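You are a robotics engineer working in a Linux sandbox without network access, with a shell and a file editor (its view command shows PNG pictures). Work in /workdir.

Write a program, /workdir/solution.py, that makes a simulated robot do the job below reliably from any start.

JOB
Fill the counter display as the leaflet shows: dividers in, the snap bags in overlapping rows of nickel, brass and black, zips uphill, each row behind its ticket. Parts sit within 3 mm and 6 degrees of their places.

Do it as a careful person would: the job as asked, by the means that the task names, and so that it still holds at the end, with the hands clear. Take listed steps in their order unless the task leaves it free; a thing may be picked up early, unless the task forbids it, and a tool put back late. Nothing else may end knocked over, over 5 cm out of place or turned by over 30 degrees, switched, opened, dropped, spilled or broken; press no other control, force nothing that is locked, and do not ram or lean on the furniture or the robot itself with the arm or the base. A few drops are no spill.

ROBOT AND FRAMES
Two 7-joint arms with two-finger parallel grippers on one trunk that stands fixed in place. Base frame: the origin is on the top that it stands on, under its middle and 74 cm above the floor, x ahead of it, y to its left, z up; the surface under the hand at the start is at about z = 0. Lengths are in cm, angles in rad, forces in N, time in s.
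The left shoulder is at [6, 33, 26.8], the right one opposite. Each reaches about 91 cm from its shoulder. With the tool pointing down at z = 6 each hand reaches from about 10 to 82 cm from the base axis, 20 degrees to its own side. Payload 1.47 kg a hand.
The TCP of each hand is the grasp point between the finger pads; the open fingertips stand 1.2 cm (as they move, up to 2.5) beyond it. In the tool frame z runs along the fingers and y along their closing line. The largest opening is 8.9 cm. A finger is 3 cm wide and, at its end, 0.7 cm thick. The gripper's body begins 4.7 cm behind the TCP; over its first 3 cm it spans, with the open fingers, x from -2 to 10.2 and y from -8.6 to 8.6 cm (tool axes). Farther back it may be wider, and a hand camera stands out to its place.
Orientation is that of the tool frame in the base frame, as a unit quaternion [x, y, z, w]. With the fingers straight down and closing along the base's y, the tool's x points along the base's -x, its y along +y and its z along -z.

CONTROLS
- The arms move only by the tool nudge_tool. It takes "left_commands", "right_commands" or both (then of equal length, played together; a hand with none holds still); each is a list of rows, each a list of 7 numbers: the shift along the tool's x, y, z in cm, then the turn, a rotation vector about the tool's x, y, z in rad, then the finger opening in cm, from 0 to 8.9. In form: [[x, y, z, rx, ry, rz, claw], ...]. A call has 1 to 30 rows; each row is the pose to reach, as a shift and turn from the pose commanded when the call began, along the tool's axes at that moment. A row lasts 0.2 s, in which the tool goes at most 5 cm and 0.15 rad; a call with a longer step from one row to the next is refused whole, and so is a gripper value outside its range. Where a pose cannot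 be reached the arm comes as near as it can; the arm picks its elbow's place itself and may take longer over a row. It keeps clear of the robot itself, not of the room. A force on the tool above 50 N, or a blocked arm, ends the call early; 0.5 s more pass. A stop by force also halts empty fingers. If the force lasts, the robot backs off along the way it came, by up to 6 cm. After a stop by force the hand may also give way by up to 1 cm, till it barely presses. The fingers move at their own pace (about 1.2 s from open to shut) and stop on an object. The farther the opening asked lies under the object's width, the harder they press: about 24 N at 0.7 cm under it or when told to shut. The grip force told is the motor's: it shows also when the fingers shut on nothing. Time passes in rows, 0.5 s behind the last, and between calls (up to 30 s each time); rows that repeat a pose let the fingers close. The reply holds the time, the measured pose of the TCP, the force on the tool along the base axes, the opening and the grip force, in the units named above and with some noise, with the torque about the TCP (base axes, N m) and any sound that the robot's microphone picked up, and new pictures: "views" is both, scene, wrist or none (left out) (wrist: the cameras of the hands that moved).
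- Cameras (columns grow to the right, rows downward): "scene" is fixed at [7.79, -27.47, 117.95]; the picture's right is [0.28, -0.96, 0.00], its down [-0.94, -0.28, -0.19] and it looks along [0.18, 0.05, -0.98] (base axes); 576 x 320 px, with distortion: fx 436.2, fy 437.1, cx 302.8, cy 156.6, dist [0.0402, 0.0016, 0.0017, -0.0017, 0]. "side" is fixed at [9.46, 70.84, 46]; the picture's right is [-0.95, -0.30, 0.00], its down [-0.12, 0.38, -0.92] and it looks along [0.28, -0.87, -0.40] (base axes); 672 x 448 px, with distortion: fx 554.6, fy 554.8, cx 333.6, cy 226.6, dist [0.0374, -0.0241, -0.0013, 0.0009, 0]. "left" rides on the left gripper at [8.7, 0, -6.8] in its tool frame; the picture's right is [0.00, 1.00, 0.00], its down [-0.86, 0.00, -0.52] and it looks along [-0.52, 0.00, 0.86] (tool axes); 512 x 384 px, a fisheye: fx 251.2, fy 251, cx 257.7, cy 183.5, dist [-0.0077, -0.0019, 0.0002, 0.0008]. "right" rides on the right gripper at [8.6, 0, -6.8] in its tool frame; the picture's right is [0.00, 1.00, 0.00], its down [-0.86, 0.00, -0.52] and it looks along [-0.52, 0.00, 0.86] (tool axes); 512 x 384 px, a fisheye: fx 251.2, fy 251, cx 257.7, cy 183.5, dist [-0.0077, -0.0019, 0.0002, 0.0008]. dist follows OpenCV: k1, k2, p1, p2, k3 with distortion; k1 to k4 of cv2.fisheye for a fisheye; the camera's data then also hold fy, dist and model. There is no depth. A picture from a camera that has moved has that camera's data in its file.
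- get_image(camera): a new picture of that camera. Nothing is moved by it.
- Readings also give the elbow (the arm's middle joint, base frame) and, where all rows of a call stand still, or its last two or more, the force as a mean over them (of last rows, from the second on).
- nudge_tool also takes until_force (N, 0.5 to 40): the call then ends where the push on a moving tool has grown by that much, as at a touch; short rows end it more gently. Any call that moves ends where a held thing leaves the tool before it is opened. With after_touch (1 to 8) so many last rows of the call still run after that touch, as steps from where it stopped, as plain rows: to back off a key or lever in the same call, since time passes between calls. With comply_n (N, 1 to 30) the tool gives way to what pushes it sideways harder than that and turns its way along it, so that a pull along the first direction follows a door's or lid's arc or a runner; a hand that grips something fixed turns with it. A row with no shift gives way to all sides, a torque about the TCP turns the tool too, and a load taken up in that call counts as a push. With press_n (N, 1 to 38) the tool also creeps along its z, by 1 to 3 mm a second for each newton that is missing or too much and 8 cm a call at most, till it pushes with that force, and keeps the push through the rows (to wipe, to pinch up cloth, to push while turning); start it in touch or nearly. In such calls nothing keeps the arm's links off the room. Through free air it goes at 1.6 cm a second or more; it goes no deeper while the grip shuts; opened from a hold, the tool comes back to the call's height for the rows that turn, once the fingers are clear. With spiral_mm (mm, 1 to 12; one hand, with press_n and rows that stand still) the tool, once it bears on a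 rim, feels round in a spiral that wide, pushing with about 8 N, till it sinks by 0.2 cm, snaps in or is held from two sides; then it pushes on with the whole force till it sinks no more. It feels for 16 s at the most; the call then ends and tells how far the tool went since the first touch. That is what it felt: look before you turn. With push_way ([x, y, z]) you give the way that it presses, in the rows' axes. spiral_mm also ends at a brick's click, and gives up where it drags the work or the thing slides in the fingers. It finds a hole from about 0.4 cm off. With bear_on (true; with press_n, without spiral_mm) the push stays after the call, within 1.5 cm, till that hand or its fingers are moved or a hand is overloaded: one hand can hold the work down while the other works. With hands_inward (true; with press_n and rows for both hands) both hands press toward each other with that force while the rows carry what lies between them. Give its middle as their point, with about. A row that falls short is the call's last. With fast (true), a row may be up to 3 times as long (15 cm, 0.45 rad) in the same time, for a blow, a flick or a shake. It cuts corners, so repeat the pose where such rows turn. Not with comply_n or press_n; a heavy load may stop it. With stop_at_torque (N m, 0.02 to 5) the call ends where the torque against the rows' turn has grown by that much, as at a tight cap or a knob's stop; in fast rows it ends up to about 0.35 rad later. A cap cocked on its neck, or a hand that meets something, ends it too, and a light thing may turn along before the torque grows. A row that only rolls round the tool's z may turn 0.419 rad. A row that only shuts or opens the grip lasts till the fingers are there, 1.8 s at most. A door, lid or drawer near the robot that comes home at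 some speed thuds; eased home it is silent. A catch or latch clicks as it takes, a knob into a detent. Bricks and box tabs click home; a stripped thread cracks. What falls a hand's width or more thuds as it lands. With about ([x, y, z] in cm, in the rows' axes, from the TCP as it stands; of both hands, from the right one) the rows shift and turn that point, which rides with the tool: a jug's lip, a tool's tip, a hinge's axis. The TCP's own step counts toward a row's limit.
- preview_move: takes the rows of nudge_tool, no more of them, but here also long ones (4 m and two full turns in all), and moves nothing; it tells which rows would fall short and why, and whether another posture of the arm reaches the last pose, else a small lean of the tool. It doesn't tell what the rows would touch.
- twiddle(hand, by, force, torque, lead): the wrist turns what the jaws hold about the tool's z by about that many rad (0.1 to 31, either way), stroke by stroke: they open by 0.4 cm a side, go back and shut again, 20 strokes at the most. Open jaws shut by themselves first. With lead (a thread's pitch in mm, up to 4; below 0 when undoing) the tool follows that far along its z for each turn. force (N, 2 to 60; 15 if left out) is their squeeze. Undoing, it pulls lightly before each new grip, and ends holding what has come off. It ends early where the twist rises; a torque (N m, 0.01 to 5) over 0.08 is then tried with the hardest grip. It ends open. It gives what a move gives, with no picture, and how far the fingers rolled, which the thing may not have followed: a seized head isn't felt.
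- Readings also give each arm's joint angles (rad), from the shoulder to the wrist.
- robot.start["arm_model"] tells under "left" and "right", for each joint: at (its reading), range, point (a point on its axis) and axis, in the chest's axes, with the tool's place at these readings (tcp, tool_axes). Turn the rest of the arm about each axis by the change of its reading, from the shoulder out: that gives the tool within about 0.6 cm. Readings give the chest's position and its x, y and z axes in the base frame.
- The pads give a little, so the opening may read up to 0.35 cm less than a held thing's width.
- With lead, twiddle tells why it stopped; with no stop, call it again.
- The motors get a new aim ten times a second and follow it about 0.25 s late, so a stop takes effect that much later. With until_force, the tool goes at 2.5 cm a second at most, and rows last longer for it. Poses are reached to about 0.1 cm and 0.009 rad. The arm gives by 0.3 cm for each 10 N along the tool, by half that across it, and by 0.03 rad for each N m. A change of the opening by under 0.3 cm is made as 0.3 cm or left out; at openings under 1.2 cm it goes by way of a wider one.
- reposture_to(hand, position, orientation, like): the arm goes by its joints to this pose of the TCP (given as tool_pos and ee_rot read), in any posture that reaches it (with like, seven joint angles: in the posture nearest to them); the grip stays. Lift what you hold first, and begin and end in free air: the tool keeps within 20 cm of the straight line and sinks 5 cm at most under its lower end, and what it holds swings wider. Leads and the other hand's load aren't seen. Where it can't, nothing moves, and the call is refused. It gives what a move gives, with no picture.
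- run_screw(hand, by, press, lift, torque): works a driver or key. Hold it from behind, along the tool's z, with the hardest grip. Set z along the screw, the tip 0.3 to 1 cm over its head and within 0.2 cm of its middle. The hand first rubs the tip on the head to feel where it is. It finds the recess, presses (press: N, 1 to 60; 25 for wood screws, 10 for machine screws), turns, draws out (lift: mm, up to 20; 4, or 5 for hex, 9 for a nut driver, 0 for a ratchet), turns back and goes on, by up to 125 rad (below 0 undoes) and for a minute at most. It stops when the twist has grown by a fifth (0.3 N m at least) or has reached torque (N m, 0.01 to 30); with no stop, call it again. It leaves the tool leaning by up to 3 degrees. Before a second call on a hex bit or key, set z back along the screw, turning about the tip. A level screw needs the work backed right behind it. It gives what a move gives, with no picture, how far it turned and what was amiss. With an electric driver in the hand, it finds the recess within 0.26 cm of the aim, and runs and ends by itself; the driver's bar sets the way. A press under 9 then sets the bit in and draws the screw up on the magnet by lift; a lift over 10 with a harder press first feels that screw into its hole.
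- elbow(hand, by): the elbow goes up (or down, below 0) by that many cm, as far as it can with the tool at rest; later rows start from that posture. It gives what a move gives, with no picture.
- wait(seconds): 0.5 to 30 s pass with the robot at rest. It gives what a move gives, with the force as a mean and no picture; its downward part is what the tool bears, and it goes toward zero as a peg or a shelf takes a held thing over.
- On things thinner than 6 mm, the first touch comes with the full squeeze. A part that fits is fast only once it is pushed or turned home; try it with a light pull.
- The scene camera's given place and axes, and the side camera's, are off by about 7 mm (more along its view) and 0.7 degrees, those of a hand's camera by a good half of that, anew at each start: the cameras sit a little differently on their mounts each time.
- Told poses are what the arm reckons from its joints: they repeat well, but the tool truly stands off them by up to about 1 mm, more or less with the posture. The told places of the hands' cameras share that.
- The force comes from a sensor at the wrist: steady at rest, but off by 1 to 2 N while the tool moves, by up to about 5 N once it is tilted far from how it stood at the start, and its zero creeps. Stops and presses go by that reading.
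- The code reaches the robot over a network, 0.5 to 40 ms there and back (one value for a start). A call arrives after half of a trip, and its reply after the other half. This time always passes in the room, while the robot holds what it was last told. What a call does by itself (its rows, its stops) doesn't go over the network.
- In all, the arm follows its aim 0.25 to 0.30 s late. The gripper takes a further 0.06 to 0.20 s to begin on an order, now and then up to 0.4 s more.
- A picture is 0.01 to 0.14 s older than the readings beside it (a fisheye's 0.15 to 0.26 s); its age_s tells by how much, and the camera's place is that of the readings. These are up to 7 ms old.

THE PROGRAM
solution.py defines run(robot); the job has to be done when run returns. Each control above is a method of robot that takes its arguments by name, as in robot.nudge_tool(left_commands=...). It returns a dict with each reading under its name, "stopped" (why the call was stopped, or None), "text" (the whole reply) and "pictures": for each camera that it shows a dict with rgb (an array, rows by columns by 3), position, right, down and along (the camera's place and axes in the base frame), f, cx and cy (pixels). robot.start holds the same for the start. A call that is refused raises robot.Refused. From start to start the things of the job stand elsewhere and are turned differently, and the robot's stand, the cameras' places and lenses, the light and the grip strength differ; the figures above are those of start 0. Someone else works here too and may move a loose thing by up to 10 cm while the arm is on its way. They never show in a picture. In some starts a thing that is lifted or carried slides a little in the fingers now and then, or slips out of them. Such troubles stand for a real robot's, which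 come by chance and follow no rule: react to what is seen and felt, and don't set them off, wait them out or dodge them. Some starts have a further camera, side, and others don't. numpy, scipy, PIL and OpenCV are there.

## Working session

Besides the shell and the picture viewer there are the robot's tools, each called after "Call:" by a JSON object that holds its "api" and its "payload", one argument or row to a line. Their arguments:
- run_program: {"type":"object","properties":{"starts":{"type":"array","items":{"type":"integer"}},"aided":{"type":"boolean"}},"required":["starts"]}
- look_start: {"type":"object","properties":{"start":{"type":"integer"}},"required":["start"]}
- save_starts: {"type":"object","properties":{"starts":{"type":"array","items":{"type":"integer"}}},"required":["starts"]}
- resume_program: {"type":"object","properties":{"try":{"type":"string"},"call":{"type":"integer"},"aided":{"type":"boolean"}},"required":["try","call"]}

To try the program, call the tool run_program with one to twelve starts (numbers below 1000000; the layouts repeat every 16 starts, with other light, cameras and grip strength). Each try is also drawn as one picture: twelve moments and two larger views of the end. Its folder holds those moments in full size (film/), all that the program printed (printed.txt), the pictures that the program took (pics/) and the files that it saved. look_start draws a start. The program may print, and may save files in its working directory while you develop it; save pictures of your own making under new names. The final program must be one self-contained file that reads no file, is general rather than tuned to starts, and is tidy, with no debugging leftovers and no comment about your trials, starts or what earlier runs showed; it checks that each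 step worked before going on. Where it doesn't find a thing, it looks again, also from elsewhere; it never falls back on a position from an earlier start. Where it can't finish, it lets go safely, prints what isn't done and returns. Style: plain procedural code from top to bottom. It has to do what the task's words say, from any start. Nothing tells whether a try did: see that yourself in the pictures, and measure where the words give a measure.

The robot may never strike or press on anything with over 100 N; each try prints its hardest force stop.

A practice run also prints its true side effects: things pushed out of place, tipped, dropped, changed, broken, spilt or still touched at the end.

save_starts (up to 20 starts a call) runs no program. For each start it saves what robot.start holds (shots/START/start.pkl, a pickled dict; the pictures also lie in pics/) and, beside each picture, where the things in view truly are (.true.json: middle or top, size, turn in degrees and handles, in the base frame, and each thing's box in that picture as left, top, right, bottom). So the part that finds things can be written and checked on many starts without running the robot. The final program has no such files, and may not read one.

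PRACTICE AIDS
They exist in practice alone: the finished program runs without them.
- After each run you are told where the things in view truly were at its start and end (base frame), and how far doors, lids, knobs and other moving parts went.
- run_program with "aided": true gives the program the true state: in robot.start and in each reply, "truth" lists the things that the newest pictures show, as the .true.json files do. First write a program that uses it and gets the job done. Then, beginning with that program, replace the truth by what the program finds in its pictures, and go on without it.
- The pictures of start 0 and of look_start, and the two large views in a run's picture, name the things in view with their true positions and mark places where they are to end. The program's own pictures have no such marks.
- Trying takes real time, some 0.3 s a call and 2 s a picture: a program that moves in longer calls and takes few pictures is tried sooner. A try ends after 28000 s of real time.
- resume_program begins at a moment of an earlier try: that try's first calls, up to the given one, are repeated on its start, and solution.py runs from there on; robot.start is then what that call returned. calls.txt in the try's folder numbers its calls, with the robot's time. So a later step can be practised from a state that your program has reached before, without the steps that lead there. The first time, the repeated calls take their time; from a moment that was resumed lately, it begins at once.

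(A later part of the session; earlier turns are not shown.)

```bash
cd /workdir/dev; sed -n 260,620p p5_job.py
```

```text
def let_go(st, hand, gap):
    """Open the fingers and draw the hand up."""
    st['load'] = None
    set_gap(st, hand, gap)
    rise(st, hand, st['aim'][hand][0][2] + HOVER + 1, 1.5)


def held_pose(part, view, hold):
    """A plate's pose in the hand as the picture shows it, or None; it may have slid down."""
    expected = chain(view['tool'], hold)
    for sag in (2.0, 0.02):
        pose, share, _ = fit([view], expected, part['held edges'], (9, 5, 3, 2), (0.4, 0.1, sag, 0.003, 0.003, 0.02))
        if -1.8 < pose[0][2] - expected[0][2] < -0.4:
            break
    note('  held %.2f %d' % (share, _), chain(invert(expected), pose)[0], np.degrees(rotvec(chain(invert(expected), pose)[1])), view['gap'], 'TRUE', truth_held(part, expected))  #dbg
    note('  end', measure(view, pose, DIVIDER_ENDS, 2, ())[3]) if part['kind'] == 'divider' else 0  #dbg
    if part['kind'] == 'divider' and part['failures'] < 2:
        if share < 0.45 or (measure(view, pose, DIVIDER_ENDS, 2, ())[3] < 0.06).any():
            raise Setback("the divider doesn't sit straight in the fingers")
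    return chain(invert(view['tool']), pose) if share >= 0.6 else None


def grasp(st, part, hand):
    """Shut the fingers. Returns whether they hold something as thick as the part."""
    return part['widths'][0] < set_gap(st, hand, part['shut']) < part['widths'][1]


def take_up(st, part, hand, points, back):
    """Take note of the load in a hand, and of the tool's pose at which it can be put back."""
    gap = gap_now(st, hand)
    st['load'], st['dropped'] = {**part, 'from': back, 'points': points, 'least gap': gap - min(0.3, gap / 2)}, None


def lift(st, hand):
    here = st['aim'][hand]
    slide(st, hand, shifted(here, 1.5 * Z), 0.5)
    rise(st, hand, here[0][2] + HOVER + 0.5)


def pick(st, part, source, plan):
    """Grasp and lift a part, every other time with the fingers less wide. Returns its pose in the hand."""
    hand, grip, options, _ = plan
    opening = part['open'][part['failures'] % 2]
    take_over(st, hand)
    set_gap(st, hand, opening)
    approach(st, hand, chain(source, grip), options)
    seen = refine(part, snap(st, hand), source, 'top edges')
    if seen and apart(seen[0], source[0]) < 0.85:
        shift, rot = chain(invert(source), seen if hand in st['calibrated'] else source)
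        source = chain(source, (shift * part['seen from above'], rot if part['kind'] == 'divider' else np.eye(3)))
    elif part['failures'] < 2:
        raise Setback(f"the {part['name']} is no longer where it was")
    at, hold = chain(source, grip), invert(grip)
    if source[1][2, 2] < 0.99:
        lower(st, hand, shifted(at, 3 * source[1][:, 2]), 5)
    if lower(st, hand, at, 5) > 0.6 + source[0][2] / 5 or not grasp(st, part, hand):
        note('  missed', gap_now(st, hand))  #dbg
        let_go(st, hand, opening)
        raise Setback(f"the fingers missed the {part['name']}")
    note('  gripped', gap_now(st, hand), st['now'][hand + '_grip_force'], st['now'][hand + '_contact_force'])  #dbg
    st['emptied'].append((part, source))
    take_up(st, part, hand, apply(hold, part['points']), at)
    lift(st, hand)
    return hold


def hover(st, part, hand, hold, target, heights=()):
    """Picture a part over its target, also from the lower heights. Returns the tool's pose at the target."""
    heights, seen, at = list(heights), hold, chain(chain(st['display'], target), invert(hold))
    for round_number in range(len(heights) + 4):
        over, here = shifted(at, st['display'][1] @ [0, part['aside'], 0]), st['aim'][hand]
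        if clearance(apply(over, hand_points(0.0)), st['stand']) < 0.5:
            over = at
        if apart(over[0], here[0]) > 1.8 or np.linalg.norm(rotvec(at[1].T @ here[1])) > 0.1:
            rise(st, hand, at[0][2] + HOVER)
            approach(st, hand, at, reach_for(st, hand, at, part['release'], 0), over[0] - at[0])
        elif heights:
            slide(st, hand, shifted(over, heights.pop(0) * Z), 1.5)
        elif round_number:
            return at
        view = snap(st, hand)
        seen = (part['kind'] != 'bag' and held_pose(part, view, hold)) or seen
        if not track_display(st, view, solids_of([(part, seen)], view['tool']), 0.5 if part['kind'] == 'bag' else 1.0):
            raise Setback('the display is out of sight')
        seat = apply(st['display'], target[0]), level(st['display'])[1] @ target[1]
        at = chain(seat, invert(seen))
    raise Setback('the display keeps moving')


def touching(pose, height):
    """The pose, raised or lowered so that the shut fingertips end at this height."""
    return shifted(pose, (height - apply(pose, hand_points(0.0))[:, 2].min()) * Z)


def press_top(st, part, hand, spot, force):
    """Press on the middle of a plate's top, from above it. Returns how far the plate stands too high.

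    A ticket that hangs on its pocket's end by a corner is rubbed along the slot till it drops in."""
    top, seat = touching(st['aim'][hand], spot[0][2] + part['top']), chain(st['display'], spot)
    along, across = seat[1].T[:2]
    points = apply(top, hand_points(0.0))
    middle = shifted(top, along * (along @ (seat[0] - points[points[:, 2] < points[:, 2].min() + 0.05].mean(0))))
    top = middle if can_slide(st, hand, middle) else top
    outward = 0.35 * across * np.sign(across @ (top[0] - st['arms'][hand]['base']))
    set_gap(st, hand, 0.0)
    for aside in (outward, -outward):
        slide(st, hand, shifted(top, aside + 1.6 * Z), 1.0)
        high = lower(st, hand, shifted(top, aside - 0.8 * Z), force) - 0.8
        note('  stands high by %.2f' % high, top is middle)  #dbg
        for rub in (0.45, -0.9):
            if part['kind'] == 'ticket' and high > 0.3:
                slide(st, hand, shifted(st['aim'][hand], rub * along), 0.08, press_n=4, push_way=downward(st, hand))
                st['aim'][hand] = pose_now(st, hand)
                high = st['aim'][hand][0][2] - top[0][2]
                note('  rubbed, high by %.2f' % high)  #dbg
        rise(st, hand, top[0][2] + 2.0 + max(high, 0), 1.0)
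        if high > -0.45:
            break
    return high


def press_home(st, part, hand, target):
    """Let go of a plate and press on its top. Returns how far it stands too high."""
    here = st['aim'][hand]
    rise(st, hand, min(touching(here, WALL_Z)[0][2], here[0][2] + 0.5), 0.3)
    st['load'] = None
    set_gap(st, hand, part['release'])
    rise(st, hand, touching(here, target[0][2] + part['top'])[0][2] + 1.6, 1.0)
    high = press_top(st, part, hand, target, 4)
    if high < -0.45:
        st['dropped'] = flat_pose(*here[0][:2], 0)
        raise Setback(f"the {part['name']} has fallen over")
    return high


def insert(st, part, hand, hold, target):
    """Lower a plate into its slot, a little to one side after another if it catches."""
    for shift in part['tries']:
        at = hover(st, part, hand, hold, chain(target, ([*shift, 0], np.eye(3))), [part['way in'][0][1]])
        *way, seat = [shifted(at, st['display'][1] @ [0, back, height]) for back, height in part['way in']]
        sag = max(0, at[0][2] - chain(chain(st['display'], target), invert(hold))[0][2])
        if all(lower(st, hand, goal, 3.5) < 0.4 for goal in way[1:]) and push_in(st, part, hand, seat, sag):
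            held, load = st['aim'][hand], st['load']
            if press_home(st, part, hand, target) < 0.35:
                return
            set_gap(st, hand, part['release'])
            slide(st, hand, shifted(held, (st['aim'][hand][0][2] - held[0][2]) * Z), 1.0)
            lower(st, hand, held, 4)
            set_gap(st, hand, part['shut'])
            st['load'] = load
        note('  insert failed', shift)  #dbg
        rise(st, hand, way[0][0][2], 0.5)
    raise Setback(f"the {part['name']} won't go into its slot")


def deliver(st, part, hand, hold, target):
    if part['kind'] == 'bag':
        at = hover(st, part, hand, hold, target)
        if not slide(st, hand, shifted(at, 4 * Z), 1.5) or lower(st, hand, at, 4) > 1.5:
            raise Setback(f"something is in the way of the {part['name']}")
        let_go(st, hand, part['release'])
    else:
        insert(st, part, hand, hold, target)
        rise(st, hand, st['aim'][hand][0][2] + HOVER - 2)


def set_down(st, hand, pose):
    """Put the load down with the tool at the pose or, if the hand can't get there, right below it."""
    load = st['load']
    rise(st, hand, pose[0][2] + HOVER)
    if not travel(st, hand, shifted(pose, HOVER * Z), reach_for(st, hand, pose, load['release'], 0)):
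        pose = shifted(st['aim'][hand], (pose[0][2] - st['aim'][hand][0][2]) * Z)
    lower(st, hand, pose, 4)
    let_go(st, hand, load['release'])
    return level(pose)


def put_back(st):
    """Put the load, if there is one, back where it came from."""
    try:
        if st['load']:
            st['dropped'] = set_down(st, st['working'], st['load']['from'])
    except Setback:
        pass


def relay(st, part, source, targets):
    """Carry a bag to a bare place from which it can be taken to a target. Returns its new pose, or None."""
    places = [pose for kind, pose in st['emptied']
              if kind['kind'] == 'bag' and apart(pose[0], source[0]) > 9 and not in_display(st, pose[0])]
    for place in sorted(places, key=lambda p: apart(p[0], source[0])):
        ends = [(0, chain(invert(st['display']), pose)) for pose in (place, turned(place, np.pi))
                if choose(st, part, pose, targets)]
        plan = choose(st, part, source, ends, HANDS)
        view = plan and look_any(st, place[0], 22)
        if view and bare(view, place) > 0.93:
            hold, place = pick(st, part, source, plan), chain(st['display'], plan[3])
            note('  relay to', place[0])  #dbg
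            set_down(st, plan[0], chain(place, invert(hold)))
            return place
    return None


def drag(st, source, height, goals):
    """Draw a lying part, with the fingertips on it, to the first goal within reach. Returns that goal, or None."""
    presses = [grip_on(heading, pitch, (0, 0, height), 2.42) for pitch in (0, 0.12, 0.3, -0.3, 0.5)
               for heading in np.r_[0:16:2, 1:16:2] * np.pi / 8]
    hands = sorted(HANDS, key=lambda h: (apart(source[0], st['arms'][h]['base']) < 15, h != st['main']))
    for ahead, hand, goal, press in product((0, 1.7), hands, goals, presses):
        way = ahead * (goal[0] - source[0]) / max(apart(goal[0], source[0]), 1.7)
        at, end = shifted(chain(source, press), way), shifted(chain(goal, press), way)
        options = not refused(st, hand, at) and postures(st, hand, [shifted(at, HOVER * Z), at, end], 0.0)
        if options:
            take_over(st, hand)
            set_gap(st, hand, 0.0)
            approach(st, hand, at, options)
            lower(st, hand, shifted(at, -1.0 * Z), 3)
            note('  drag', hand, goal[0] - source[0], st['aim'][hand][0] - at[0], st['now'][hand + '_contact_force'])  #dbg
            slide(st, hand, chain(goal, chain(invert(source), st['aim'][hand])), 0.3, press_n=6)
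            note('  dragged', pose_now(st, hand)[0] - at[0], st['now'][hand + '_contact_force'])  #dbg
            st['aim'][hand] = pose_now(st, hand)
            if apart(st['aim'][hand][0], end[0]) > 1.5:
                st['refused'].append((hand, at))
            let_go(st, hand, 0.0)
            return level(goal)
    return None


def bag_goals(st, part, source, targets):
    """Places near a bag where there is room to grasp it, the best first."""
    goals = [shifted(source, length * way) for length in (4, 6.5) for way in RING]
    goals.sort(key=lambda goal: -bare(st['view'], goal) - 0.05 * min(clearance(goal[0] + Z, tall_solids(st)), 9))
    return [goal for goal in goals[:12] if choose(st, part, goal, targets)][:5] or goals[:2]


# ---------------------------------------------------------------- things that have fallen

def find_bag(st, part, place):
    """The pose of the middle of a bag's pile that lies near a place, on the table or on top of something, or None."""
    top = look_any(st, place, 30)
    if not top:
        return None
    if apart(place, st['display'][0]) < 18:
        track_display(st, top)
    seated = [apply(st['display'], spot[0]) + 1.2 * Z for kind, spot in st['done']
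              if kind['kind'] == 'bag' and COLOUR[kind['finish']] == COLOUR[part['finish']]]
    found = search([top], part['pattern'], flat_pose(*place[:2], 0, 1), 16, 0.2, part['yaws'], tall_solids(st), 12)
    found = [(score - apart(pose[0], place) / 50 - 0.5 * any(apart(pose[0], spot) < 3.2 for spot in seated), pose)
             for score, pose in found if score > 0.4]
    note('  stray?', ['%.2f (%.0f,%.0f)' % (s, *p[0][:2]) for s, p in found])  #dbg
    for _, rough in sorted(found, key=lambda f: -f[0])[:4]:
        views = [look_any(st, rough[0] + Z, 21, yaw_of(rough[1]) + side * np.pi / 2 + np.array([0, -0.4, 0.4]), -0.1)
                 for side in (-1, 1)]
        st['around'] = [top] + [view for view in views if view]
        poses = search_space(st['around'], part['fallen']['pattern'], rough[0], 1.2, st['dice'], tall_solids(st))
        for pose in poses[:1]:
            note('  stray level', pose[0], np.degrees(yaw_of(pose[1])).round(), pose[1][:, 2], truth_list(part))  #dbg
            askew = abs(wrap(yaw_of(pose[1]) - yaw_of(st['display'][1]), np.pi)) > 0.35
            another = not in_display(st, pose[0]) and pose[0][2] < 1.7 and wrong_finish(part, st['around'], level(pose))
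            if not another and all(np.linalg.norm((pose[0] - spot) * [1, 1, 2 * askew]) > 2.4 for spot in seated):
                return pose
    return None


def all_round(st, place):
    """Slanting pictures of a place from four sides."""
    views = []
    for hand in (st['main'], other(st['main'])):
        if len(views) < 3:
            sides = [look(st, hand, place + 2 * Z, 25, side * np.pi / 2 + np.array([0, -0.4, 0.4]), 0.0)
                     for side in range(4)]
            views += [view for view in sides if view]
    return views


def seated_plates(st):
    return solids_of([(part, spot) for part, spot in st['done'] if part['kind'] != 'bag'], st['display'])


def find_plate(st, part, place):
    """The pose of a plate that has fallen near a place, whichever way it lies or stands, or None."""
    seated, template = seated_plates(st), part['fallen']['pattern']
    for _ in range(2):
        views = st['around'] = all_round(st, place * [1, 1, 0])
        roughs = views and search_space(views, template, place, 7, st['dice'], tall_solids(st) + seated)
        fits = [fit_plate(part, views, rough) for rough in roughs[:8]]
        fits = [(sure - apart(pose[0], place) / 60, pose) for sure, pose in fits
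                if sure > 0.55 and clearance(pose[0], seated) > 0]
        if not fits:
            return None
        pose = max(fits, key=lambda f: f[0])[1]
        note('  fallen', pose[0], 'up', pose[1][:, 1], 'normal', pose[1][:, 2], truth_list(part))  #dbg
        if apart(pose[0], place) < 8:
            break
        place = pose[0]
    return shifted(level(pose), 0.12 * Z) if pose[0][2] < 0.33 and pose[1][2, 2] > 0.98 else pose


def clutter(st, points):
    """From 0 to 1, how much there is on the table at the points, by the two pictures that show it barest."""
    return 1 - np.sort(np.nan_to_num([values_at(view, BARE, points) for view in st['around']]), 0)[-2:].mean(0)


def finger_places(part, at):
    """Where the open fingers come down beside a fallen part."""
    span = part['fallen']['span']
    aside = span / 2 + np.array([0.6, 1.0, 1.4])
    points = apply(at, corners(np.linspace(-1.4, 1.4, 5), np.r_[-aside, aside], (fingertip(span) - 0.6,)))
    return points - (points[:, 2:] - points[:, 2].min()) * Z


def cramped(st, place):
    """A cost for a place so near an arm's column or the camera post that a leaning hand has little room there."""
    near_columns = sum(max(0, 26 - apart(place, st['arms'][h]['base'])) for h in HANDS)
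    return (near_columns + max(0, 22 - np.hypot(*place[:2]))) / 12


def plate_goals(st, part, pose):
    """Poses near a lying plate's with bare table on the way and beside its edges, the best first."""
    points, _, weights = part['fallen']['pattern']
    body = apply(pose, points[weights > 0]) * [1, 1, 0]
    own = [solid((body + np.r_[0.2 * RING - Z, 0.2 * RING + Z][:, None]).reshape(-1, 3))]
    grips = [chain(pose, grip) for _, grip in part['fallen']['pinches']]
    fingers = np.array([finger_places(part, at) for at in grips]) * [1, 1, 0]
    reachable = pose[1][2, 2] < 0.95 or any(reach_for(st, st['main'], at, 7.4, 5.6) for at in grips)

    def cost(shift):
        swept, beside = (np.where(distances(p[..., None, :], own)[0] < 0.5, 0.25, clutter(st, p))
                         for p in (body + np.linspace(shift / 5, shift, 5)[:, None], fingers + shift))
        downhill = np.clip(2 * pose[1][:, 2] @ shift / np.linalg.norm(shift), -0.5, 0.3)
        return (2 * swept.mean() + beside.mean(1).min() + np.linalg.norm(shift) / 40 - downhill
                + cramped(st, pose[0] + shift))

    shifts = sorted((length * way for length in (2, 3.5, 5, 7, 10) for way in RING), key=cost)
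    note('  goals', ['%s %.2f' % (s[:2], cost(s)) for s in shifts[:3]])  #dbg
    return [flat_pose(*(pose[0] + shift)[:2], 0 if reachable else 0.8, pose[0][2]) for shift in shifts[:4]]


def in_display(st, place):
    return (np.abs(apply(invert(st['display']), place)[:2]) < (12.6, 11.4)).all()


def pinches(st, part, pose):
    """Ways to pinch a fallen part with nothing else between the fingers, as (hand, grip, tool's pose, postures)."""
    span = part['fallen']['span']
    swept = corners(np.linspace(-1.5, 1.5, 7), np.linspace(-span / 2 - 1.5, span / 2 + 1.5, 40), (fingertip(span),))
    walls = [placed(st['display'], wall) for wall in DISPLAY_SOLIDS[1:5]] + seated_plates(st)
    ways = []
    for penalty, grip in part['fallen']['pinches']:
        at = chain(pose, grip)
        crowded = 0 if part['kind'] == 'bag' or in_display(st, at[0]) else clutter(st, finger_places(part, at)).mean()
        while clearance(apply(at, swept), walls) < 0.05:
            at, penalty = shifted(at, 0.1 * Z), penalty + 0.6
        for hand in HANDS if crowded < 0.25 + 0.02 * part['failures'] else ():
            options = reach_for(st, hand, at, span + 1.4, 5.6)
            if options:
                cost = penalty + 8 * crowded + options[0][0] + 2 * (hand != st['main'])
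                ways.append((cost + part['failures'] * st['dice'].random() / 2, hand, grip, at, options))
    return [way[1:] for way in sorted(ways, key=lambda w: w[0])]
```

```bash
cd /workdir/dev; sed -n 620,940p p5_job.py
```

```text
    return [way[1:] for way in sorted(ways, key=lambda w: w[0])]


def pinch(st, part, pose, hand, at, options):
    """Take hold of a fallen part by two opposite edges and lift it. Returns the tool's pose in the part's frame."""
    span = part['fallen']['span']
    take_over(st, hand)
    set_gap(st, hand, span + 1.2)
    approach(st, hand, at, options)
    short = lower(st, hand, at, 4)
    if short > 1.6 or set_gap(st, hand, span - part['fallen']['squeeze']) < span - part['fallen']['give']:
        note('  pinch missed %.2f' % short, gap_now(st, hand), st['now'][hand + '_contact_force'])  #dbg
        let_go(st, hand, span + 1.2)
        part['missed'] = True
        raise Setback(f"the fingers missed the {part['name']}")
    note('  pinched %.2f' % short, gap_now(st, hand), st['now'][hand + '_grip_force'], st['now'][hand + '_contact_force'])  #dbg
    grip = chain(invert(pose), st['aim'][hand])
    points = apply(invert(grip), part['fallen']['pattern'][0])
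    take_up(st, {**part, 'release': span + 1.0}, hand, points, st['aim'][hand])
    lift(st, hand)
    return grip


def backed(pose):
    return chain(pose, (-9 * Z, np.eye(3)))


def plan_meeting(st, part, giver, grip, targets):
    """Where the hands can meet with a plate between them, as (the giver's pose, the other hand's plan, its pose)."""
    best, least, tilt = None, np.inf, turn(X, np.pi / 4 - grip[1][1, 2] / 3)
    for x, y, yaw in product((32, 40, 25), (0, -10, 10), (0, -0.5, 0.5)):
        plate = np.array([x, y, 16.0]), turn(Z, yaw + np.pi * (giver == 'left')) @ tilt
        offer, upright = chain(plate, grip), chain(plate, part['fallen']['upright'])
        gives = postures(st, giver, [backed(offer), offer], part['fallen']['span'] + 1.4)
        plan = gives and gives[0][0] < least and choose(st, part, upright, targets, [other(giver)])
        takes = plan and postures(st, plan[0], [backed(chain(upright, plan[1])), chain(upright, plan[1])], 4.0)
        if takes and gives[0][0] + takes[0][0] < least:
            best, least = (offer, plan, chain(upright, plan[1])), gives[0][0] + takes[0][0]
        if least < 1:
            break
    return best


def work_beside(st, hand):
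    """Let one hand work while the other stays where it is, as an obstacle."""
    tool, pivots, _ = forward(st['arms'][other(hand)], joints_now(st, other(hand)))
    points = apply(tool, hand_points(gap_now(st, other(hand))))
    st['working'], st['partner'] = hand, [solid(np.r_[points, pivots[3:] + 5 * Z, pivots[3:] - 5 * Z])]


def hand_over(st, part, giver, offer, plan, take):
    """Pass a plate that is pinched by its edges to the other hand, which takes it by its faces."""
    taker, load = plan[0], st['load']
    if not travel(st, giver, offer, postures(st, giver, [offer, backed(offer)], gap_now(st, giver))):
        raise Setback(f"the {giver} hand can't get there")
    st['load'], st['dropped'] = None, flat_pose(*offer[0][:2], 0)
    set_gap(st, taker, 4.0)
    options = postures(st, taker, [backed(take), take], 4.0)
    work_beside(st, taker)
    near = travel(st, taker, backed(take), options)
    taken = near and slide(st, taker, take, 0.8) and grasp(st, part, taker)
    note('  hand-over', near, taken, gap_now(st, taker), st['now'][taker + '_contact_force'], truth_snap(st, taker, part))  #dbg
    keeper, leaver = (taker, giver) if taken else (giver, taker)
    set_gap(st, leaver, load['release'] if taken else 4.0)
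    if near:
        slide(st, leaver, backed(st['aim'][leaver]), 1.5)
    work_beside(st, leaver)
    park(st, leaver)
    st['working'], st['partner'] = keeper, []
    if not taken:
        st['load'] = load
        raise Setback(f"the {taker} hand can't take the {part['name']} over")
    homes = [pose for kind, pose in st['emptied'] if kind['name'] == part['name']] or [chain(st['display'], plan[3])]
    take_up(st, part, taker, apply(invert(plan[1]), part['points']), chain(homes[0], plan[1]))


def stand_up(st, part, pose, targets):
    """Bring a lying plate to one of the targets, by way of both hands, or else draw it to where there is more room.

    Returns that target, or None."""
    ready = pose[1][2, 2] > 0.8 and (in_display(st, pose[0]) or not part['missed'])
    for giver, grip, at, options in pinches(st, part, pose) if ready else ():
        meeting = other(giver) in st['hands'] and plan_meeting(st, part, giver, grip, targets)
        if meeting:
            offer, plan, take = meeting
            taker = plan[0]
            if taker not in st['calibrated']:
                calibrate_hand(st, taker)
            depth = (pinch(st, part, pose, giver, at, options)[0] - grip[0]) @ grip[1][:, 2]
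            hand_over(st, part, giver, chain(offer, (depth * Z, np.eye(3))), plan, take)
            deliver(st, part, taker, invert(plan[1]), plan[3])
            return plan[3]
    goal = drag(st, flat_pose(*pose[0][:2], 0, pose[0][2]), 0.15, plate_goals(st, part, pose))
    st['dropped'], part['missed'] = goal or st['dropped'], False
    return None


def lift_off(st, part, pose):
    """Lift a bag off whatever it has fallen on and lay it where a bag has been. Returns its new pose."""
    places = [turned(place, half) for kind, place in st['emptied'][::-1] for half in (0, np.pi)
              if kind['kind'] == 'bag' and not in_display(st, place[0]) and apart(place[0], pose[0]) > 8]
    part['missed'] = True
    for hand, _, at, options in pinches(st, part, pose):
        for place in places:
            back = chain(shifted(place, Z), chain(invert(pose), at))
            if reach_for(st, hand, back, 6.2, 5.6):
                pinch(st, part, pose, hand, at, options)
                set_down(st, hand, back)
                part['missed'] = False
                return place
    raise Setback(f"the fallen {part['name']} is out of reach")


def in_lane(st, part, seat):
    """A bag's pose near a seat in the display, from the pictures around it, as (score, pose)."""
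    return search(st['around'], PILE_RIM[COLOUR[part['finish']]], seat, (1.6, 2.6), 0.1, degrees(-24, 24, 2))[0]


def take_back(st, part, pose, targets):
    """Get a fallen bag one step nearer to the open table. Returns its pose there, or None.

    The fingers fit beside a bag in a lane only when it lies straight in the middle, so it is first drawn there."""
    seat, tier = min(((chain(st['display'], bag_spot(finish, tier)), tier) for finish in FINISHES for tier in range(3)),
                     key=lambda s: apart(apply(s[0], 0.5 * Y), pose[0]))
    skew = wrap(yaw_of(pose[1]) - yaw_of(seat[1]), np.pi)
    low = in_display(st, pose[0]) and apply(invert(seat), pose[0])[2] < 2.4
    if not (part['missed'] or low and abs(skew) < 0.35):
        return lift_off(st, part, flat_pose(*pose[0][:2], yaw_of(pose[1]), pose[0][2]))
    part['missed'] = False
    if not in_display(st, pose[0]):
        drag(st, shifted(level(pose), pose[0][2] * Z), 0.8, bag_goals(st, part, level(pose), targets))
        return None
    seen = in_lane(st, part, seat)[1]
    shift, rot = chain(invert(seat), seen)
    straight = chain(seat, (shift[1] * Y, np.eye(3)))
    note('  lane', shift, np.degrees(yaw_of(rot)), np.degrees(skew), low)  #dbg
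    askew = 0.35 < abs(skew) < 1.3
    if low and abs(shift[0]) < 0.25 and abs(yaw_of(rot)) < 0.13 and not askew:
        narrow = {**part, **bag(part['finish'], tier), 'open': (5.4, 5.2), 'seen from above': 0 * X}
        return relay(st, narrow, straight, targets)
    middle, skew = (pose[0], np.clip(skew, -0.6, 0.6)) if askew else (apply(seen, 0.9 * Z), yaw_of(rot))
    drag(st, flat_pose(*middle[:2], yaw_of(seat[1]) + skew, middle[2]), 1.2,
         [flat_pose(*apply(straight, 0.9 * Z)[:2], yaw_of(seat[1]), middle[2])])
    return None


# ---------------------------------------------------------------- the job

def spot_of(part, target):
    """Where a part comes to rest; a bag is let go a little uphill of that."""
    return chain(target, (-part['lead'] * Y, np.eye(3)))


def sits_right(seat, score, pose, leeway):
    """Whether a bag rests on its seat. With its zip downhill, the pile would lie farther up."""
    shift, rot = chain(invert(seat), pose)
    note('  misfit %.2f' % score, shift, np.degrees(yaw_of(rot)).round(), leeway)  #dbg
    return score > 0.25 and abs(shift[0]) < leeway and abs(shift[1] - 0.35) < 0.8 and abs(yaw_of(rot)) < 0.36 * leeway


def bring(st, part, source, plan):
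    """Carry a part to its target. Returns that target, or None if the part hasn't come to rest there."""
    hand, target = plan[0], plan[3]
    if hand not in st['calibrated']:
        calibrate_hand(st, hand)
    note(part['name'], 'at', source[0], 'plan', plan[0], plan[1][1][:, 2], plan[2][0][1])  #dbg
    deliver(st, part, hand, pick(st, part, source, plan), target)
    view = snap(st, hand)
    track_display(st, view, trust=0.5)
    note('  TRUE', truth_in_display(part, spot_of(part, target)))  #dbg
    seat = chain(st['display'], spot_of(part, target))
    if part['kind'] == 'bag' and not sits_right(seat, *fit_pile(view, part, seat, 1.2, 14), 0.65):
        st['dropped'] = level(seat)
        return None
    return target


def attempt_bag(st, part, targets):
    """Take a bag one step on from where it is thought to be. Returns the target that it is now on, or None."""
    fallen = st['dropped'] and find_bag(st, part, st['dropped'][0])
    on_table = not fallen or fallen[0][2] < 1.7 and not in_display(st, fallen[0])
    source = on_table and inspect(st, part, level(fallen or part['near']))
    if fallen and not source:
        seat = chain(st['display'], spot_of(part, targets[0][1]))
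        on_seat = np.linalg.norm(fallen[0] - apply(seat, [0, 0.35, 0.9])) < 1.3
        if on_seat and sits_right(seat, *in_lane(st, part, seat), 0.25):
            return targets[0][1]
        st['dropped'] = level(fallen)
        place = take_back(st, part, fallen, targets)
        if place:
            part['near'], st['dropped'] = place, None
        return None
    part['near'], st['dropped'] = source, None
    plan = source and choose(st, part, source, targets)
    if plan and part['failures'] % 4 != 3:
        return bring(st, part, source, plan)
    if source:
        part['near'] = ((not plan and relay(st, part, source, targets))
                        or drag(st, source, 1.7, bag_goals(st, part, source, targets)))
    return None


def attempt_plate(st, part, targets):
    """Take a plate one step on from where it is thought to be. Returns the target that it is now on, or None."""
    source = None if st['dropped'] else inspect(st, part, part['near'])
    if not source:
        fallen = find_plate(st, part, (st['dropped'] or part['near'])[0])
        if fallen and fallen[1][2, 1] < 0.66:
            st['dropped'] = level(fallen)
            return stand_up(st, part, fallen, targets)
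        source = fallen and chain(fallen, part['fallen']['upright'])
        in_slot = source[0][2] < 0.6 and source[1][2, 2] > 0.98 if source else st['dropped']
        source = (in_slot and inspect(st, part, level(source or part['near']))) or source
    if source and part['kind'] == 'ticket':
        rearward = st['display'][1][:, 1] if in_display(st, source[0]) else source[0]
        source = source if source[1][:, 1] @ rearward > 0 else turned(source, np.pi)
    plan = source and choose(st, part, source, targets)
    part['near'] = st['dropped'] = plan and level(source)
    return plan and bring(st, part, source, plan)


def bag_spot(finish, tier):
    rot = turn(X, SLOPE)
    return np.array([LANE_X[finish], RAMP_Y[tier], FLOOR_Z]) + rot @ [0, 3.5, 0.12], rot


def free_spots(st, part):
    """Where the part may go, as (cost, pose in the display's frame)."""
    if part['kind'] == 'bag':
        return [(0, bag_spot(part['finish'], part['tier']))]
    if part['kind'] == 'ticket':
        return [(4 * half, flat_pose(LANE_X[part['finish']], POCKET_Y, half * np.pi, 0.2)) for half in (0, 1)]
    free = [x for x in (-SLOT_X, SLOT_X) if all(abs(spot[0][0] - x) > 1 for _, spot in st['done'])]
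    return [(0, flat_pose(x, 0.9, yaw, 0.2)) for x in free for yaw in (np.pi / 2, -np.pi / 2)]


def fill(st, part):
    """Fetch a part and put it in its place."""
    targets = [(cost, chain(spot, (part['lead'] * Y, np.eye(3)))) for cost, spot in free_spots(st, part)]
    attempt = attempt_bag if part['kind'] == 'bag' else attempt_plate
    part['failures'], part['missed'], st['dropped'] = 0, False, None
    for guess in guesses(st, part, targets[0][1]):
        part['near'], limit = guess, min(part['failures'] + 10, MOST_FAILURES)
        while part['near'] and part['failures'] < limit:
            try:
                target = attempt(st, part, targets)
                if target:
                    st['done'].append((part, spot_of(part, target)))
                    return
            except Setback as reason:
                note('SETBACK', reason)  #dbg
                if 'slipped' in str(reason): after_slip(st, part)  #dbg
                put_back(st)
            part['failures'] += bool(part['near'])
        if part['failures'] == MOST_FAILURES:
            break
    raise Setback(f"no {part['name']} can be found and brought to its place")


def check_dividers(st):
    """Feel whether the dividers are still home after the bags have gone in between them, and press them down if not."""
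    for part, spot in [done for done in st['done'] if done[0]['kind'] == 'divider']:
        for force in (4, 12, 4, 20, 4):
            plan = choose(st, part, chain(st['display'], spot), [(0, spot)], st['calibrated'])
            if not plan:
                break
            hand, top = plan[0], touching(chain(chain(st['display'], spot), plan[1]), spot[0][2] + part['top'])
            if not travel(st, hand, shifted(top, 5 * Z), plan[2]):
                break
            high = press_top(st, part, hand, spot, force)
            rise(st, hand, top[0][2] + 5)
            if force == 4 and high < 0.25:
                break
        else:
            raise Setback("a divider stands too high and won't go down")


def begin(robot):
    start = robot.start
    st = {'robot': robot, 'now': start, 'arms': {h: read_arm(start, h) for h in HANDS}, 'hands': HANDS,
          'gap': dict.fromkeys(HANDS, 8.9), 'mount': {h: np.zeros(6) for h in HANDS}, 'calibrated': [],
          'working': None, 'load': None, 'surveyed': False, 'display': None, 'dropped': None,
          'dice': np.random.default_rng(0),
          'tall': [], 'partner': [], 'refused': [], 'emptied': [], 'falls': [], 'done': []}
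    st['aim'] = {h: pose_now(st, h) for h in HANDS}
    st['lens'] = {h: chain(invert(st['aim'][h]), make_view(start['pictures'][h])['told']) for h in HANDS}
    st['stand'] = stand_solids(st)
    return st


def withdraw(st):
    """Put down whatever is still held and take the hand away from the display."""
    try:
        put_back(st)
        if st['working'] and not park(st, st['working']):
            rise(st, st['working'], HIGH)
    except (Setback, st['robot'].Refused) as reason:
        print("The hand can't be taken away:", reason)


def run(robot):
    st = begin(robot)
    watch(st)  #dbg
    dividers = [divider(), divider()]
    bags = [bag(finish, tier) for tier in (2, 1, 0) for finish in FINISHES]
    tickets = [ticket(finish) for finish in ('brass', 'black', 'nickel')]
    try:
        survey(st)
        for part in dividers + bags:
            fill(st, part)
        check_dividers(st)
        for part in tickets:
            fill(st, part)
    except (Setback, robot.Refused) as reason:
        print('Not finished:', reason)
        print('Not in place:', ', '.join(part['name'] for part in (dividers + bags + tickets)[len(st['done']):]))
    withdraw(st)
    finish_log(st)  #dbg
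```

```bash
cd /workdir/dev; cat rp.py; cat p2_arm.py; cat /tmp/m.py
```

```text
from dv import *
import json
from PIL import Image
def pic(run,n,st,gap=0.2):
    f=glob.glob(f'/workdir/runs/{run}/pics/{n:03d}_*.png')[0]; hand=f.split('_')[-1][:-4]
    p=json.load(open(f[:-3]+'json')); p['rgb']=np.array(Image.open(f).convert('RGB'))
    v=make_view(p); v.update(hand=hand,gap=gap,tool=chain(v['told'],invert(st['lens'][hand])))
    return remount(v,st['mount'][hand])
def draw(view,pose,st,s=3,box=None):
    im=cv2.resize(view['rgb'],None,fx=s,fy=s,interpolation=cv2.INTER_CUBIC)
    m,px,nrm,c=measure(view,pose,DISPLAY_EDGES,2,[*st['stand'],*(placed(pose,x) for x in DISPLAY_SOLIDS+solids_of(st['done']))])
    q=project(view,apply(pose,m))
    for a,b,n,k in zip(q,px,nrm,c):
        t=n[::-1]*[-1,1]; col=(255,0,0) if k<=0.025 else (0,255,0) if abs((a-b)@n)<1 else (255,255,0)
        cv2.line(im,tuple(((a-2*t+.5)*s).astype(int)),tuple(((a+2*t+.5)*s).astype(int)),col,1)
    return im if box is None else im[box[1]*s:box[3]*s,box[0]*s:box[2]*s]
# ---------------------------------------------------------------- arms

CARRY_FLOOR = 7.5
HIGH = 33.0
WALL_X = 71.0
RING = turn(Z, np.arange(16) * np.pi / 8) @ X
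# Posture families: the joint that is held, its value, a seed for the wrist's bend, and a cost.
FAMILIES = ((2, 0.0, 1.2, 0.0), (4, 2.5, -0.7, 0.5), (4, -2.5, -0.7, 0.5), (2, 0.7, 1.2, 0.7), (2, -0.7, 1.2, 0.7),
            (4, 2.0, -0.9, 1.0), (4, -2.0, -0.9, 1.0), (4, 2.85, -0.5, 0.6), (4, -2.85, -0.5, 0.6))


class Setback(Exception):
    """A step didn't work out."""


def read_arm(start, hand):
    model = start['arm_model'][hand]
    chest = np.array(start['chest position'], float), np.array(start['chest axes'], float).T
    axes = np.array(model['axis']) @ chest[1].T
    tool = apply(chest, model['tcp']), Rotation.from_matrix(chest[1] @ np.array(model['tool_axes']).T).as_matrix()
    points = apply(chest, model['point'])
    base = points[0] * [1, 1, 0]
    return {'zero': np.array(model['at']), 'range': np.array(model['range']), 'points': points, 'tool': tool,
            'axes': axes / np.linalg.norm(axes, axis=1)[:, None], 'base': base,
            'parked': solid(base + np.r_[11 * RING + 15 * Z, 11 * RING + 65 * Z])}


def forward(arm, joints):
    """The tool's pose, and a point and the axis of each joint, for one posture or a row of postures."""
    rot, shift = np.eye(3), np.zeros(3)
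    points, axes = np.zeros((2, *joints.shape, 3))
    for i in range(7):
        points[..., i, :], axes[..., i, :] = rot @ arm['points'][i] + shift, rot @ arm['axes'][i]
        rot = rot @ turn(arm['axes'][i], joints[..., i] - arm['zero'][i])
        shift = points[..., i, :] - rot @ arm['points'][i]
    return (rot @ arm['tool'][0] + shift, rot @ arm['tool'][1]), points, axes


def inverse(arm, pose, seed, held_joint):
    """Joints that reach the pose from the seed with one joint held, or None."""
    joints = np.array(seed, float)
    free = [i for i in range(7) if i != held_joint]
    for _ in range(30):
        (p, rot), points, axes = forward(arm, joints)
        miss = np.r_[(pose[0] - p) / 30, rotvec(pose[1] @ rot.T)]
        if np.abs(miss).max() < 3e-4:
            joints[[0, 2, 4, 6]] = wrap(joints[[0, 2, 4, 6]])
            return joints
        jac = np.r_[np.cross(axes, p - points).T / 30, axes.T][:, free]
        step = np.linalg.solve(jac.T @ jac + 1e-4 * np.eye(6), jac.T @ miss)
        joints[free] += step * min(1, 0.4 / np.abs(step).max())
    return None


def family_seed(arm, pose, family):
    joint, value, bend, _ = family
    wrist = pose[0] - 22 * pose[1][:, 2] - arm['base']
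    seed = np.array([0, -0.6 + np.hypot(*wrist[:2]) / 45, 0, 3.4 - np.hypot(*wrist[:2]) / 32, 0, bend, 0])
    seed[joint] = value
    now = forward(arm, seed)[0][0] - arm['base']
    seed[0] = wrap(np.arctan2(wrist[1], wrist[0]) - np.arctan2(now[1], now[0])) * np.sign(arm['axes'][0][2])
    rest = forward(arm, seed)[0][1].T @ pose[1]
    seed[6] = np.arctan2(rest[1, 0] - rest[0, 1], rest[0, 0] + rest[1, 1])
    seed[6] *= np.sign(arm['axes'][6] @ arm['tool'][1][:, 2])
    return seed


def strain(arm, joints):
    """How near a posture is to a joint's end or to a singular pose; inf where it is unusable."""
    if joints is None:
        return np.inf
    margin = np.minimum(joints - arm['range'][:, 0], arm['range'][:, 1] - joints)
    if margin.min() < 0.04 or joints[3] < 0.6 or joints[1] < -1.35 or abs(joints[0]) > 2.3:
        return np.inf
    return (3 * np.exp(-margin / 0.07).sum() + 4 * np.exp(-(joints[5] / 0.27) ** 2)
            + 3 * np.exp(-(joints[3] - 0.6) / 0.15) + 2 * max(0, -joints[1] - 0.9))


def fingertip(gap):
    """How far the fingertips stand beyond the TCP at this opening."""
    return np.sqrt(5.5 ** 2 - (gap / 2 - 0.894) ** 2) - 3.0


def hand_points(gap):
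    """Points on the outside of the fingers, knuckles, body, camera and wrist, in the tool's frame."""
    g, tip = gap / 2, fingertip(gap)
    rings = [(1.5, g + 0.75, tip), (1.7, g + 1.6, tip - 3.7), (1.3, g + 4.1, tip - 6.1),
             (2.2, 5.6, -4.7), (3.0, 5.8, -9), (3.2, 3.2, -15), (3.5, 3.5, -21), (4.5, 4.5, -27)]
    points = [corners((-a, 0, a), (-b, b), (z,)) for a, b, z in rings]
    camera = [corners((x,), (-1.9, 1.9), (z,)) for x, z in ((7.3, -7.5), (10.2, -5.9), (10.2, -9))]
    wrist = [corners((-4.5, 4.5), (0,), (-15, -21, -27)), corners((0,), (-4.5, 4.5), (-15, -21))]
    return np.vstack(points + camera + wrist)


def stand_solids(st):
    """The arms' columns, with the distance that the robot keeps from them, the camera post and the back wall."""
    columns = [solid(st['arms'][h]['base'] + np.r_[7.9 * RING - Z, 7.9 * RING + 33 * Z]) for h in HANDS]
    return columns + [solid(np.r_[6 * RING - Z, 6 * RING + 6 * Z]), solid(corners((-11, 9.5), (-4, 4), (7, 13.5))),
                      solid(np.r_[3.5 * RING, 3.5 * RING + [-14, 0, 65]]),
                      solid(corners((WALL_X, WALL_X + 60), (-200, 200), (0, 200)))]


def tall_solids(st):
    return st['stand'] + st['tall'] + st['partner']


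def margins(st, hand, joints, points):
    """For each posture: the hand's height, and how far it and the elbow keep from the upper arms and tall things."""
    (place, rot), pivots, axes = forward(st['arms'][hand], joints)
    cloud = points @ rot.transpose(0, 2, 1) + place[:, None]
    upper = pivots[:, None, 1] + np.clip((cloud - pivots[:, None, 1]) @ axes[:, 2, :, None], 0, 30) * axes[:, None, 2]
    elbow = pivots[:, None, 3] + 7 * np.r_[np.eye(3), -np.eye(3)]
    solids = [st['arms'][other(hand)]['parked'], *tall_solids(st)]
    return np.stack([cloud[..., 2].min(1), np.linalg.norm(cloud - upper, axis=2).min(1) - 8,
                     *distances(np.concatenate([cloud, elbow], 1), solids)], 1)


def postures(st, hand, poses, gap):
    """Postures that take the hand through the poses with local moves, as (cost, joints at the first)."""
    arm, points = st['arms'][hand], hand_points(gap)
    if any(clearance(apply(pose, points), tall_solids(st)) < 0 or apart(pose[0] - 24 * pose[1][:, 2], arm['base']) > 73
           for pose in poses):
        return []
    found = []
    for family in FAMILIES:
        if len(found) >= 2 and family[3] > min(f[0] for f in found):
            continue
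        path = [inverse(arm, poses[0], family_seed(arm, poses[0], family), family[0])]
        for pose in poses[1:]:
            path.append(None if path[-1] is None else inverse(arm, pose, path[-1], family[0]))
        cost = max(strain(arm, joints) for joints in path)
        if cost < np.inf and np.ptp(path, axis=0).max() < 1.3:
            room = margins(st, hand, np.array(path), points)[:, 1:].min()
            if room >= 0:
                found.append((cost + family[3] + 2 * np.exp(-room / 0.7), path[0]))
    return sorted(found, key=lambda f: f[0])


def other(hand):
    return HANDS[1 - HANDS.index(hand)]


def joints_now(st, hand):
    return np.array(st['now'][hand + '_joint angles'])


def pose_now(st, hand):
    now = st['now']
    return np.array(now[hand + '_tool_pos'], float), Rotation.from_quat(now[hand + '_ee_rot']).as_matrix()


def gap_now(st, hand):
    return st['now'][hand + '_finger_gap']


def effort(a, b):
    return 0.15 * np.abs(a - b).max(-1) + 0.06 * np.abs(a - b).sum(-1)


def sway(st, hand, a, b):
    """A cost for tipping a load far over on the way between two postures, as happens when the wrist flips."""
    return 8 * max(0, 0.85 + forward(st['arms'][hand], (a + b) / 2)[0][1][2, 2])


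def settle(st, hand, reply, aim):
    """Take note of a move's outcome. Returns whether the hand got to its aim; raises Setback if it lost its load."""
    st['now'] = reply
    arrived = not reply['stopped'] and np.linalg.norm(aim[0] - pose_now(st, hand)[0]) < 0.6
    st['aim'][hand] = aim if arrived else pose_now(st, hand)
    if st['load'] and ('left the tool' in (reply['stopped'] or '') or gap_now(st, hand) < st['load']['least gap']):
        name, st['load'], st['dropped'] = st['load']['name'], None, flat_pose(*st['aim'][hand][0][:2], 0)
        st['falls'].append((name, st['dropped']))
        raise Setback(f'the {name} slipped out of the fingers')
    return arrived


def rows_to(st, hand, pose, step):
    """The first call's rows on the straight way to the pose, and whether they get there."""
    shift, rot = chain(invert(st['aim'][hand]), pose)
    move = np.r_[shift, rotvec(rot)]
    count = int(np.ceil(max(1, np.linalg.norm(shift) / step, np.linalg.norm(move[3:]) / min(0.12, step * 0.15))))
    return [[*map(float, move * k / count), st['gap'][hand]] for k in range(1, min(count, 30) + 1)], count <= 30


def slide(st, hand, pose, step=3.0, **guard):
    """Move the tool straight to the pose. Returns whether it got there without a stop."""
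    while True:
        rows, last = rows_to(st, hand, pose, step)
        aim = chain(st['aim'][hand], (np.array(rows[-1][:3]), rotmat(np.array(rows[-1][3:6]))))
        arrived = settle(st, hand, st['robot'].nudge_tool(**{hand + '_commands': rows}, **guard), aim)
        if last or not arrived:
            return arrived


def can_slide(st, hand, pose):
    rows = rows_to(st, hand, pose, 1.5)[0]
    return 'fall short' not in st['robot'].preview_move(**{hand + '_commands': rows})['text']


def set_gap(st, hand, gap):
    """Open or shut the fingers. Returns the opening that they reach."""
    if gap != st['gap'][hand]:
        st['gap'][hand] = float(gap)
        st['now'] = st['robot'].nudge_tool(**{hand + '_commands': [[0, 0, 0, 0, 0, 0, float(gap)]]})
    return gap_now(st, hand)


def route(st, hand, goal, points):
    """Postures that lead clear of everything from where the arm is to the goal, or None."""
    start, limits = joints_now(st, hand), st['arms'][hand]['range']
    ends = margins(st, hand, np.array([start, goal]), points).min(0)
    floor = CARRY_FLOOR if st['surveyed'] else HIGH - 5
    least = np.minimum(ends - 0.2, [floor] + [2.0] * (len(ends) - 1))

    def clear(a, b):
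        return (margins(st, hand, np.linspace(a, b, 4 + int(9 * np.abs(a - b).max())), points) > least).all()

    if clear(start, goal):
        return [goal]
    stops = []
    for near, far in ((start, goal), (goal, start)):
        detours = st['dice'].normal(size=(70, 7)) * [0.3, 0.3, 0.3, 0.3, 0.3, 0.3, 0.4] - [0, 0, 0, 0.3, 0, 0, 0]
        share, size = st['dice'].uniform([[0], [0.3]], [[0.6], [1.5]], (70, 2, 1)).transpose(1, 0, 2)
        tries = np.clip(near + (far - near) * share ** 2 / 0.6 + detours * size, limits[:, 0] + 0.1, limits[:, 1] - 0.1)
        stops.append([near] + [q for q in tries if strain(st['arms'][hand], q) < 5 and clear(near, q)])
    pairs = sorted(((a, b) for a in stops[0] for b in stops[1]),
                   key=lambda p: effort(start, p[0]) + effort(*p) + effort(p[1], goal)
                   + 0.25 * ((p[0] is not start) + (p[1] is not goal)))
    for a, b in pairs[1:500]:
        if clear(a, b):
            return [q for q in (a, b) if q is not start and q is not goal] + [goal]
    return None


def swing(st, hand, joints, pose=None, splits=3):
    """Go by the joints to a posture, in shorter pieces where the robot won't take it whole. Returns whether it did."""
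    robot, here = st['robot'], joints_now(st, hand)
    pose = pose or forward(st['arms'][hand], joints)[0]
    try:
        reply = robot.reposture_to(hand=hand, position=pose[0].tolist(), like=joints.tolist(),
                                   orientation=Rotation.from_matrix(pose[1]).as_quat().tolist())
    except robot.Refused:
        if np.abs(joints - here).max() < 0.5 or not splits:
            return np.abs(joints - here).max() < 1.2 and can_slide(st, hand, pose) and slide(st, hand, pose)
        return swing(st, hand, (here + joints) / 2, None, splits - 1) and swing(st, hand, joints, pose, splits - 1)
    arrived = settle(st, hand, reply, pose)
    if reply['stopped'] and 'left the tool' not in reply['stopped'] and "robot's body" not in reply['stopped']:
        place = st['aim'][hand][0]
        st['tall'].append(solid(np.r_[place + 6 * RING + 3 * Z, place * [1, 1, 0] + 6 * RING]))
        rise(st, hand, place[2] + 8)
    return arrived


def travel(st, hand, pose, options):
    """Take the hand through free air to the pose, in the best of the given postures. Returns whether it got there."""
    take_over(st, hand)
    points = np.vstack([hand_points(gap_now(st, hand)), st['load']['points'] if st['load'] else np.zeros((0, 3))])
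    here = joints_now(st, hand)
    options = sorted(options, key=lambda o: o[0] + effort(o[1], here) + bool(st['load']) * sway(st, hand, o[1], here))
    for _, goal in (options[:3] * 2)[:4]:
        path = route(st, hand, goal, points)
        note('  route', path and len(path), goal) if not path or len(path) > 1 else 0  #dbg
        if path and all(swing(st, hand, joints, pose if joints is goal else None) for joints in path):
            return True
    return False


def rise(st, hand, height, step=3.0):
    here = st['aim'][hand]
    if here[0][2] < height - 0.2:
        slide(st, hand, shifted(here, (height - here[0][2]) * Z), step)


def park(st, hand):
    """Swing an arm out to its own side, above everything on the table."""
    base = st['arms'][hand]['base']
    side = np.sign(base[1])
    rise(st, hand, 12)
    tries = [(base + [10, 44 * side, HIGH], tool_down(side * heading)) for heading in (0, -1.5, 3, -3)]
    options = [(o[0] + effort(o[1], joints_now(st, hand)), pose, o) for pose in tries
               for o in postures(st, hand, [pose], 8.9)[:1]]
    return any(travel(st, hand, pose, [o]) for _, pose, o in sorted(options, key=lambda o: o[0]))


def take_over(st, hand):
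    """Only one arm works at a time; the other is parked."""
    if st['working'] != hand:
        st['working'] = other(hand)
        if not park(st, other(hand)):
            raise Setback(f"the {other(hand)} arm can't get out of the way")
        st['working'] = hand
import sys
from PIL import Image, ImageDraw
run=sys.argv[1]; ns=sys.argv[2:]
import glob
W=Image.new('RGB',(512*3,384*((len(ns)+2)//3)))
for i,n in enumerate(ns):
    im=Image.open(glob.glob(f'/workdir/runs/{run}/pics/{int(n):03d}_*.png')[0]).convert('RGB').resize((512,384)); ImageDraw.Draw(im).text((4,4),n,fill=(255,255,0))
    W.paste(im,(512*(i%3),384*(i//3)))
W.save('/workdir/v/a.png')
```

```bash
cd /workdir/runs; ls 051_start214; tail -n 60 051_start214/calls.txt | cut -c1-150; cat 051_start214/printed.txt
```

```text
calls.txt
film
film.png
pics
printed.txt
solution.py
322 456.1 s wait
323 456.1 s get_image
324 458.3 s reposture_to
325 459.4 s reposture_to
326 460.4 s wait
327 460.4 s get_image
328 461.8 s reposture_to
329 462.8 s reposture_to
330 463.8 s wait
331 463.8 s get_image
332 465.3 s reposture_to
333 466.4 s wait
334 466.4 s get_image
335 468.4 s reposture_to
336 469.4 s wait
337 469.4 s get_image
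338 471.1 s reposture_to
339 472.1 s wait
340 472.1 s get_image
341 475.1 s reposture_to
342 476.1 s wait
343 476.1 s get_image
344 477.3 s reposture_to
345 478.3 s wait
346 478.3 s get_image
347 481.8 s reposture_to
348 483.3 s reposture_to
349 484.4 s wait
350 484.4 s get_image
351 488.2 s reposture_to
352 489.3 s wait
353 489.3 s get_image
354 491.4 s reposture_to
355 492.4 s wait
356 492.5 s get_image
357 495.8 s reposture_to
358 496.9 s wait
359 496.9 s get_image
360 499.5 s reposture_to
361 500.5 s wait
362 500.6 s get_image
363 503.7 s reposture_to
364 504.7 s wait
365 504.8 s get_image
366 506.4 s reposture_to
367 507.4 s wait
368 507.4 s get_image
369 509.2 s reposture_to
370 510.2 s reposture_to
371 511.2 s wait
372 511.3 s get_image
373 513.8 s reposture_to
374 514.8 s wait
375 514.8 s get_image
376 517.3 s reposture_to
377 518.3 s wait
378 518.3 s get_image
379 519.2 s nudge_tool
380 522.0 s reposture_to
381 525.3 s reposture_to
Not finished: no black bag can be found and brought to its place
Not in place: black bag, brass ticket, black ticket, nickel ticket
```

```bash
cd /workdir/runs; ls 051_start214/pics | tail -40 | tr '\n' ' '; python /tmp/m.py 051_start214 366 369 372 375 378 381 2>&1 | tail -3; sed -n '285,322p' 051_start214/calls.txt | tr '\n' ';'
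```

```text
360_right.json 360_right.png 366_right.json 366_right.png 369_right.json 369_right.png 374_right.json 374_right.png 378_right.json 378_right.png 381_right.json 381_right.png 384_right.json 384_right.png 387_right.json 387_right.png 390_right.json 390_right.png 393_right.json 393_right.png 398_right.json 398_right.png 401_right.json 401_right.png 404_right.json 404_right.png 407_right.json 407_right.png 410_right.json 410_right.png 413_right.json 413_right.png 416_right.json 416_right.png 421_right.json 421_right.png 424_right.json 424_right.png 427_right.json 427_right.png     im=Image.open(glob.glob(f'/workdir/runs/{run}/pics/{int(n):03d}_*.png')[0]).convert('RGB').resize((512,384)); ImageDraw.Draw(im).text((4,4),n,fill=(255,255,0))
                  ~~~~~~~~~~~~~~~~~~~~~~~~~~~~~~~~~~~~~~~~~~~~~~~~~~~~~~~~~^^^
IndexError: list index out of range
285 385.8 s wait;286 385.8 s get_image;287 389.0 s reposture_to;288 390.0 s wait;289 390.1 s get_image;290 398.1 s nudge_tool;291 401.8 s reposture_to;292 401.8 s preview_move;293 406.6 s nudge_tool;294 407.6 s nudge_tool;295 412.5 s nudge_tool;296 414.3 s nudge_tool;297 417.7 s reposture_to;298 418.8 s wait;299 418.8 s get_image;300 420.8 s nudge_tool;301 423.2 s reposture_to;302 426.9 s reposture_to;303 427.0 s preview_move;304 428.0 s wait;305 428.0 s get_image;306 432.5 s nudge_tool;307 433.7 s nudge_tool;308 434.9 s nudge_tool;309 436.8 s nudge_tool;310 437.6 s nudge_tool;311 440.2 s reposture_to;312 440.2 s preview_move;313 441.3 s wait;314 441.3 s get_image;315 442.6 s nudge_tool;316 445.5 s nudge_tool;317 447.0 s nudge_tool;318 448.8 s nudge_tool;319 449.8 s wait;320 449.8 s get_image;321 455.1 s reposture_to;322 456.1 s wait;
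```

```bash
cd /workdir/runs; ls 051_start214/pics | grep png | tail -32 | tr '\n' ' '; python /tmp/m.py 051_start214 366 369 374 378 381 384 2>&1 | tail -3
```

```text
279_right.png 282_right.png 289_right.png 298_right.png 305_right.png 308_right.png 313_right.png 323_right.png 329_right.png 333_right.png 344_right.png 350_right.png 360_right.png 366_right.png 369_right.png 374_right.png 378_right.png 381_right.png 384_right.png 387_right.png 390_right.png 393_right.png 398_right.png 401_right.png 404_right.png 407_right.png 410_right.png 413_right.png 416_right.png 421_right.png 424_right.png 427_right.png 
```

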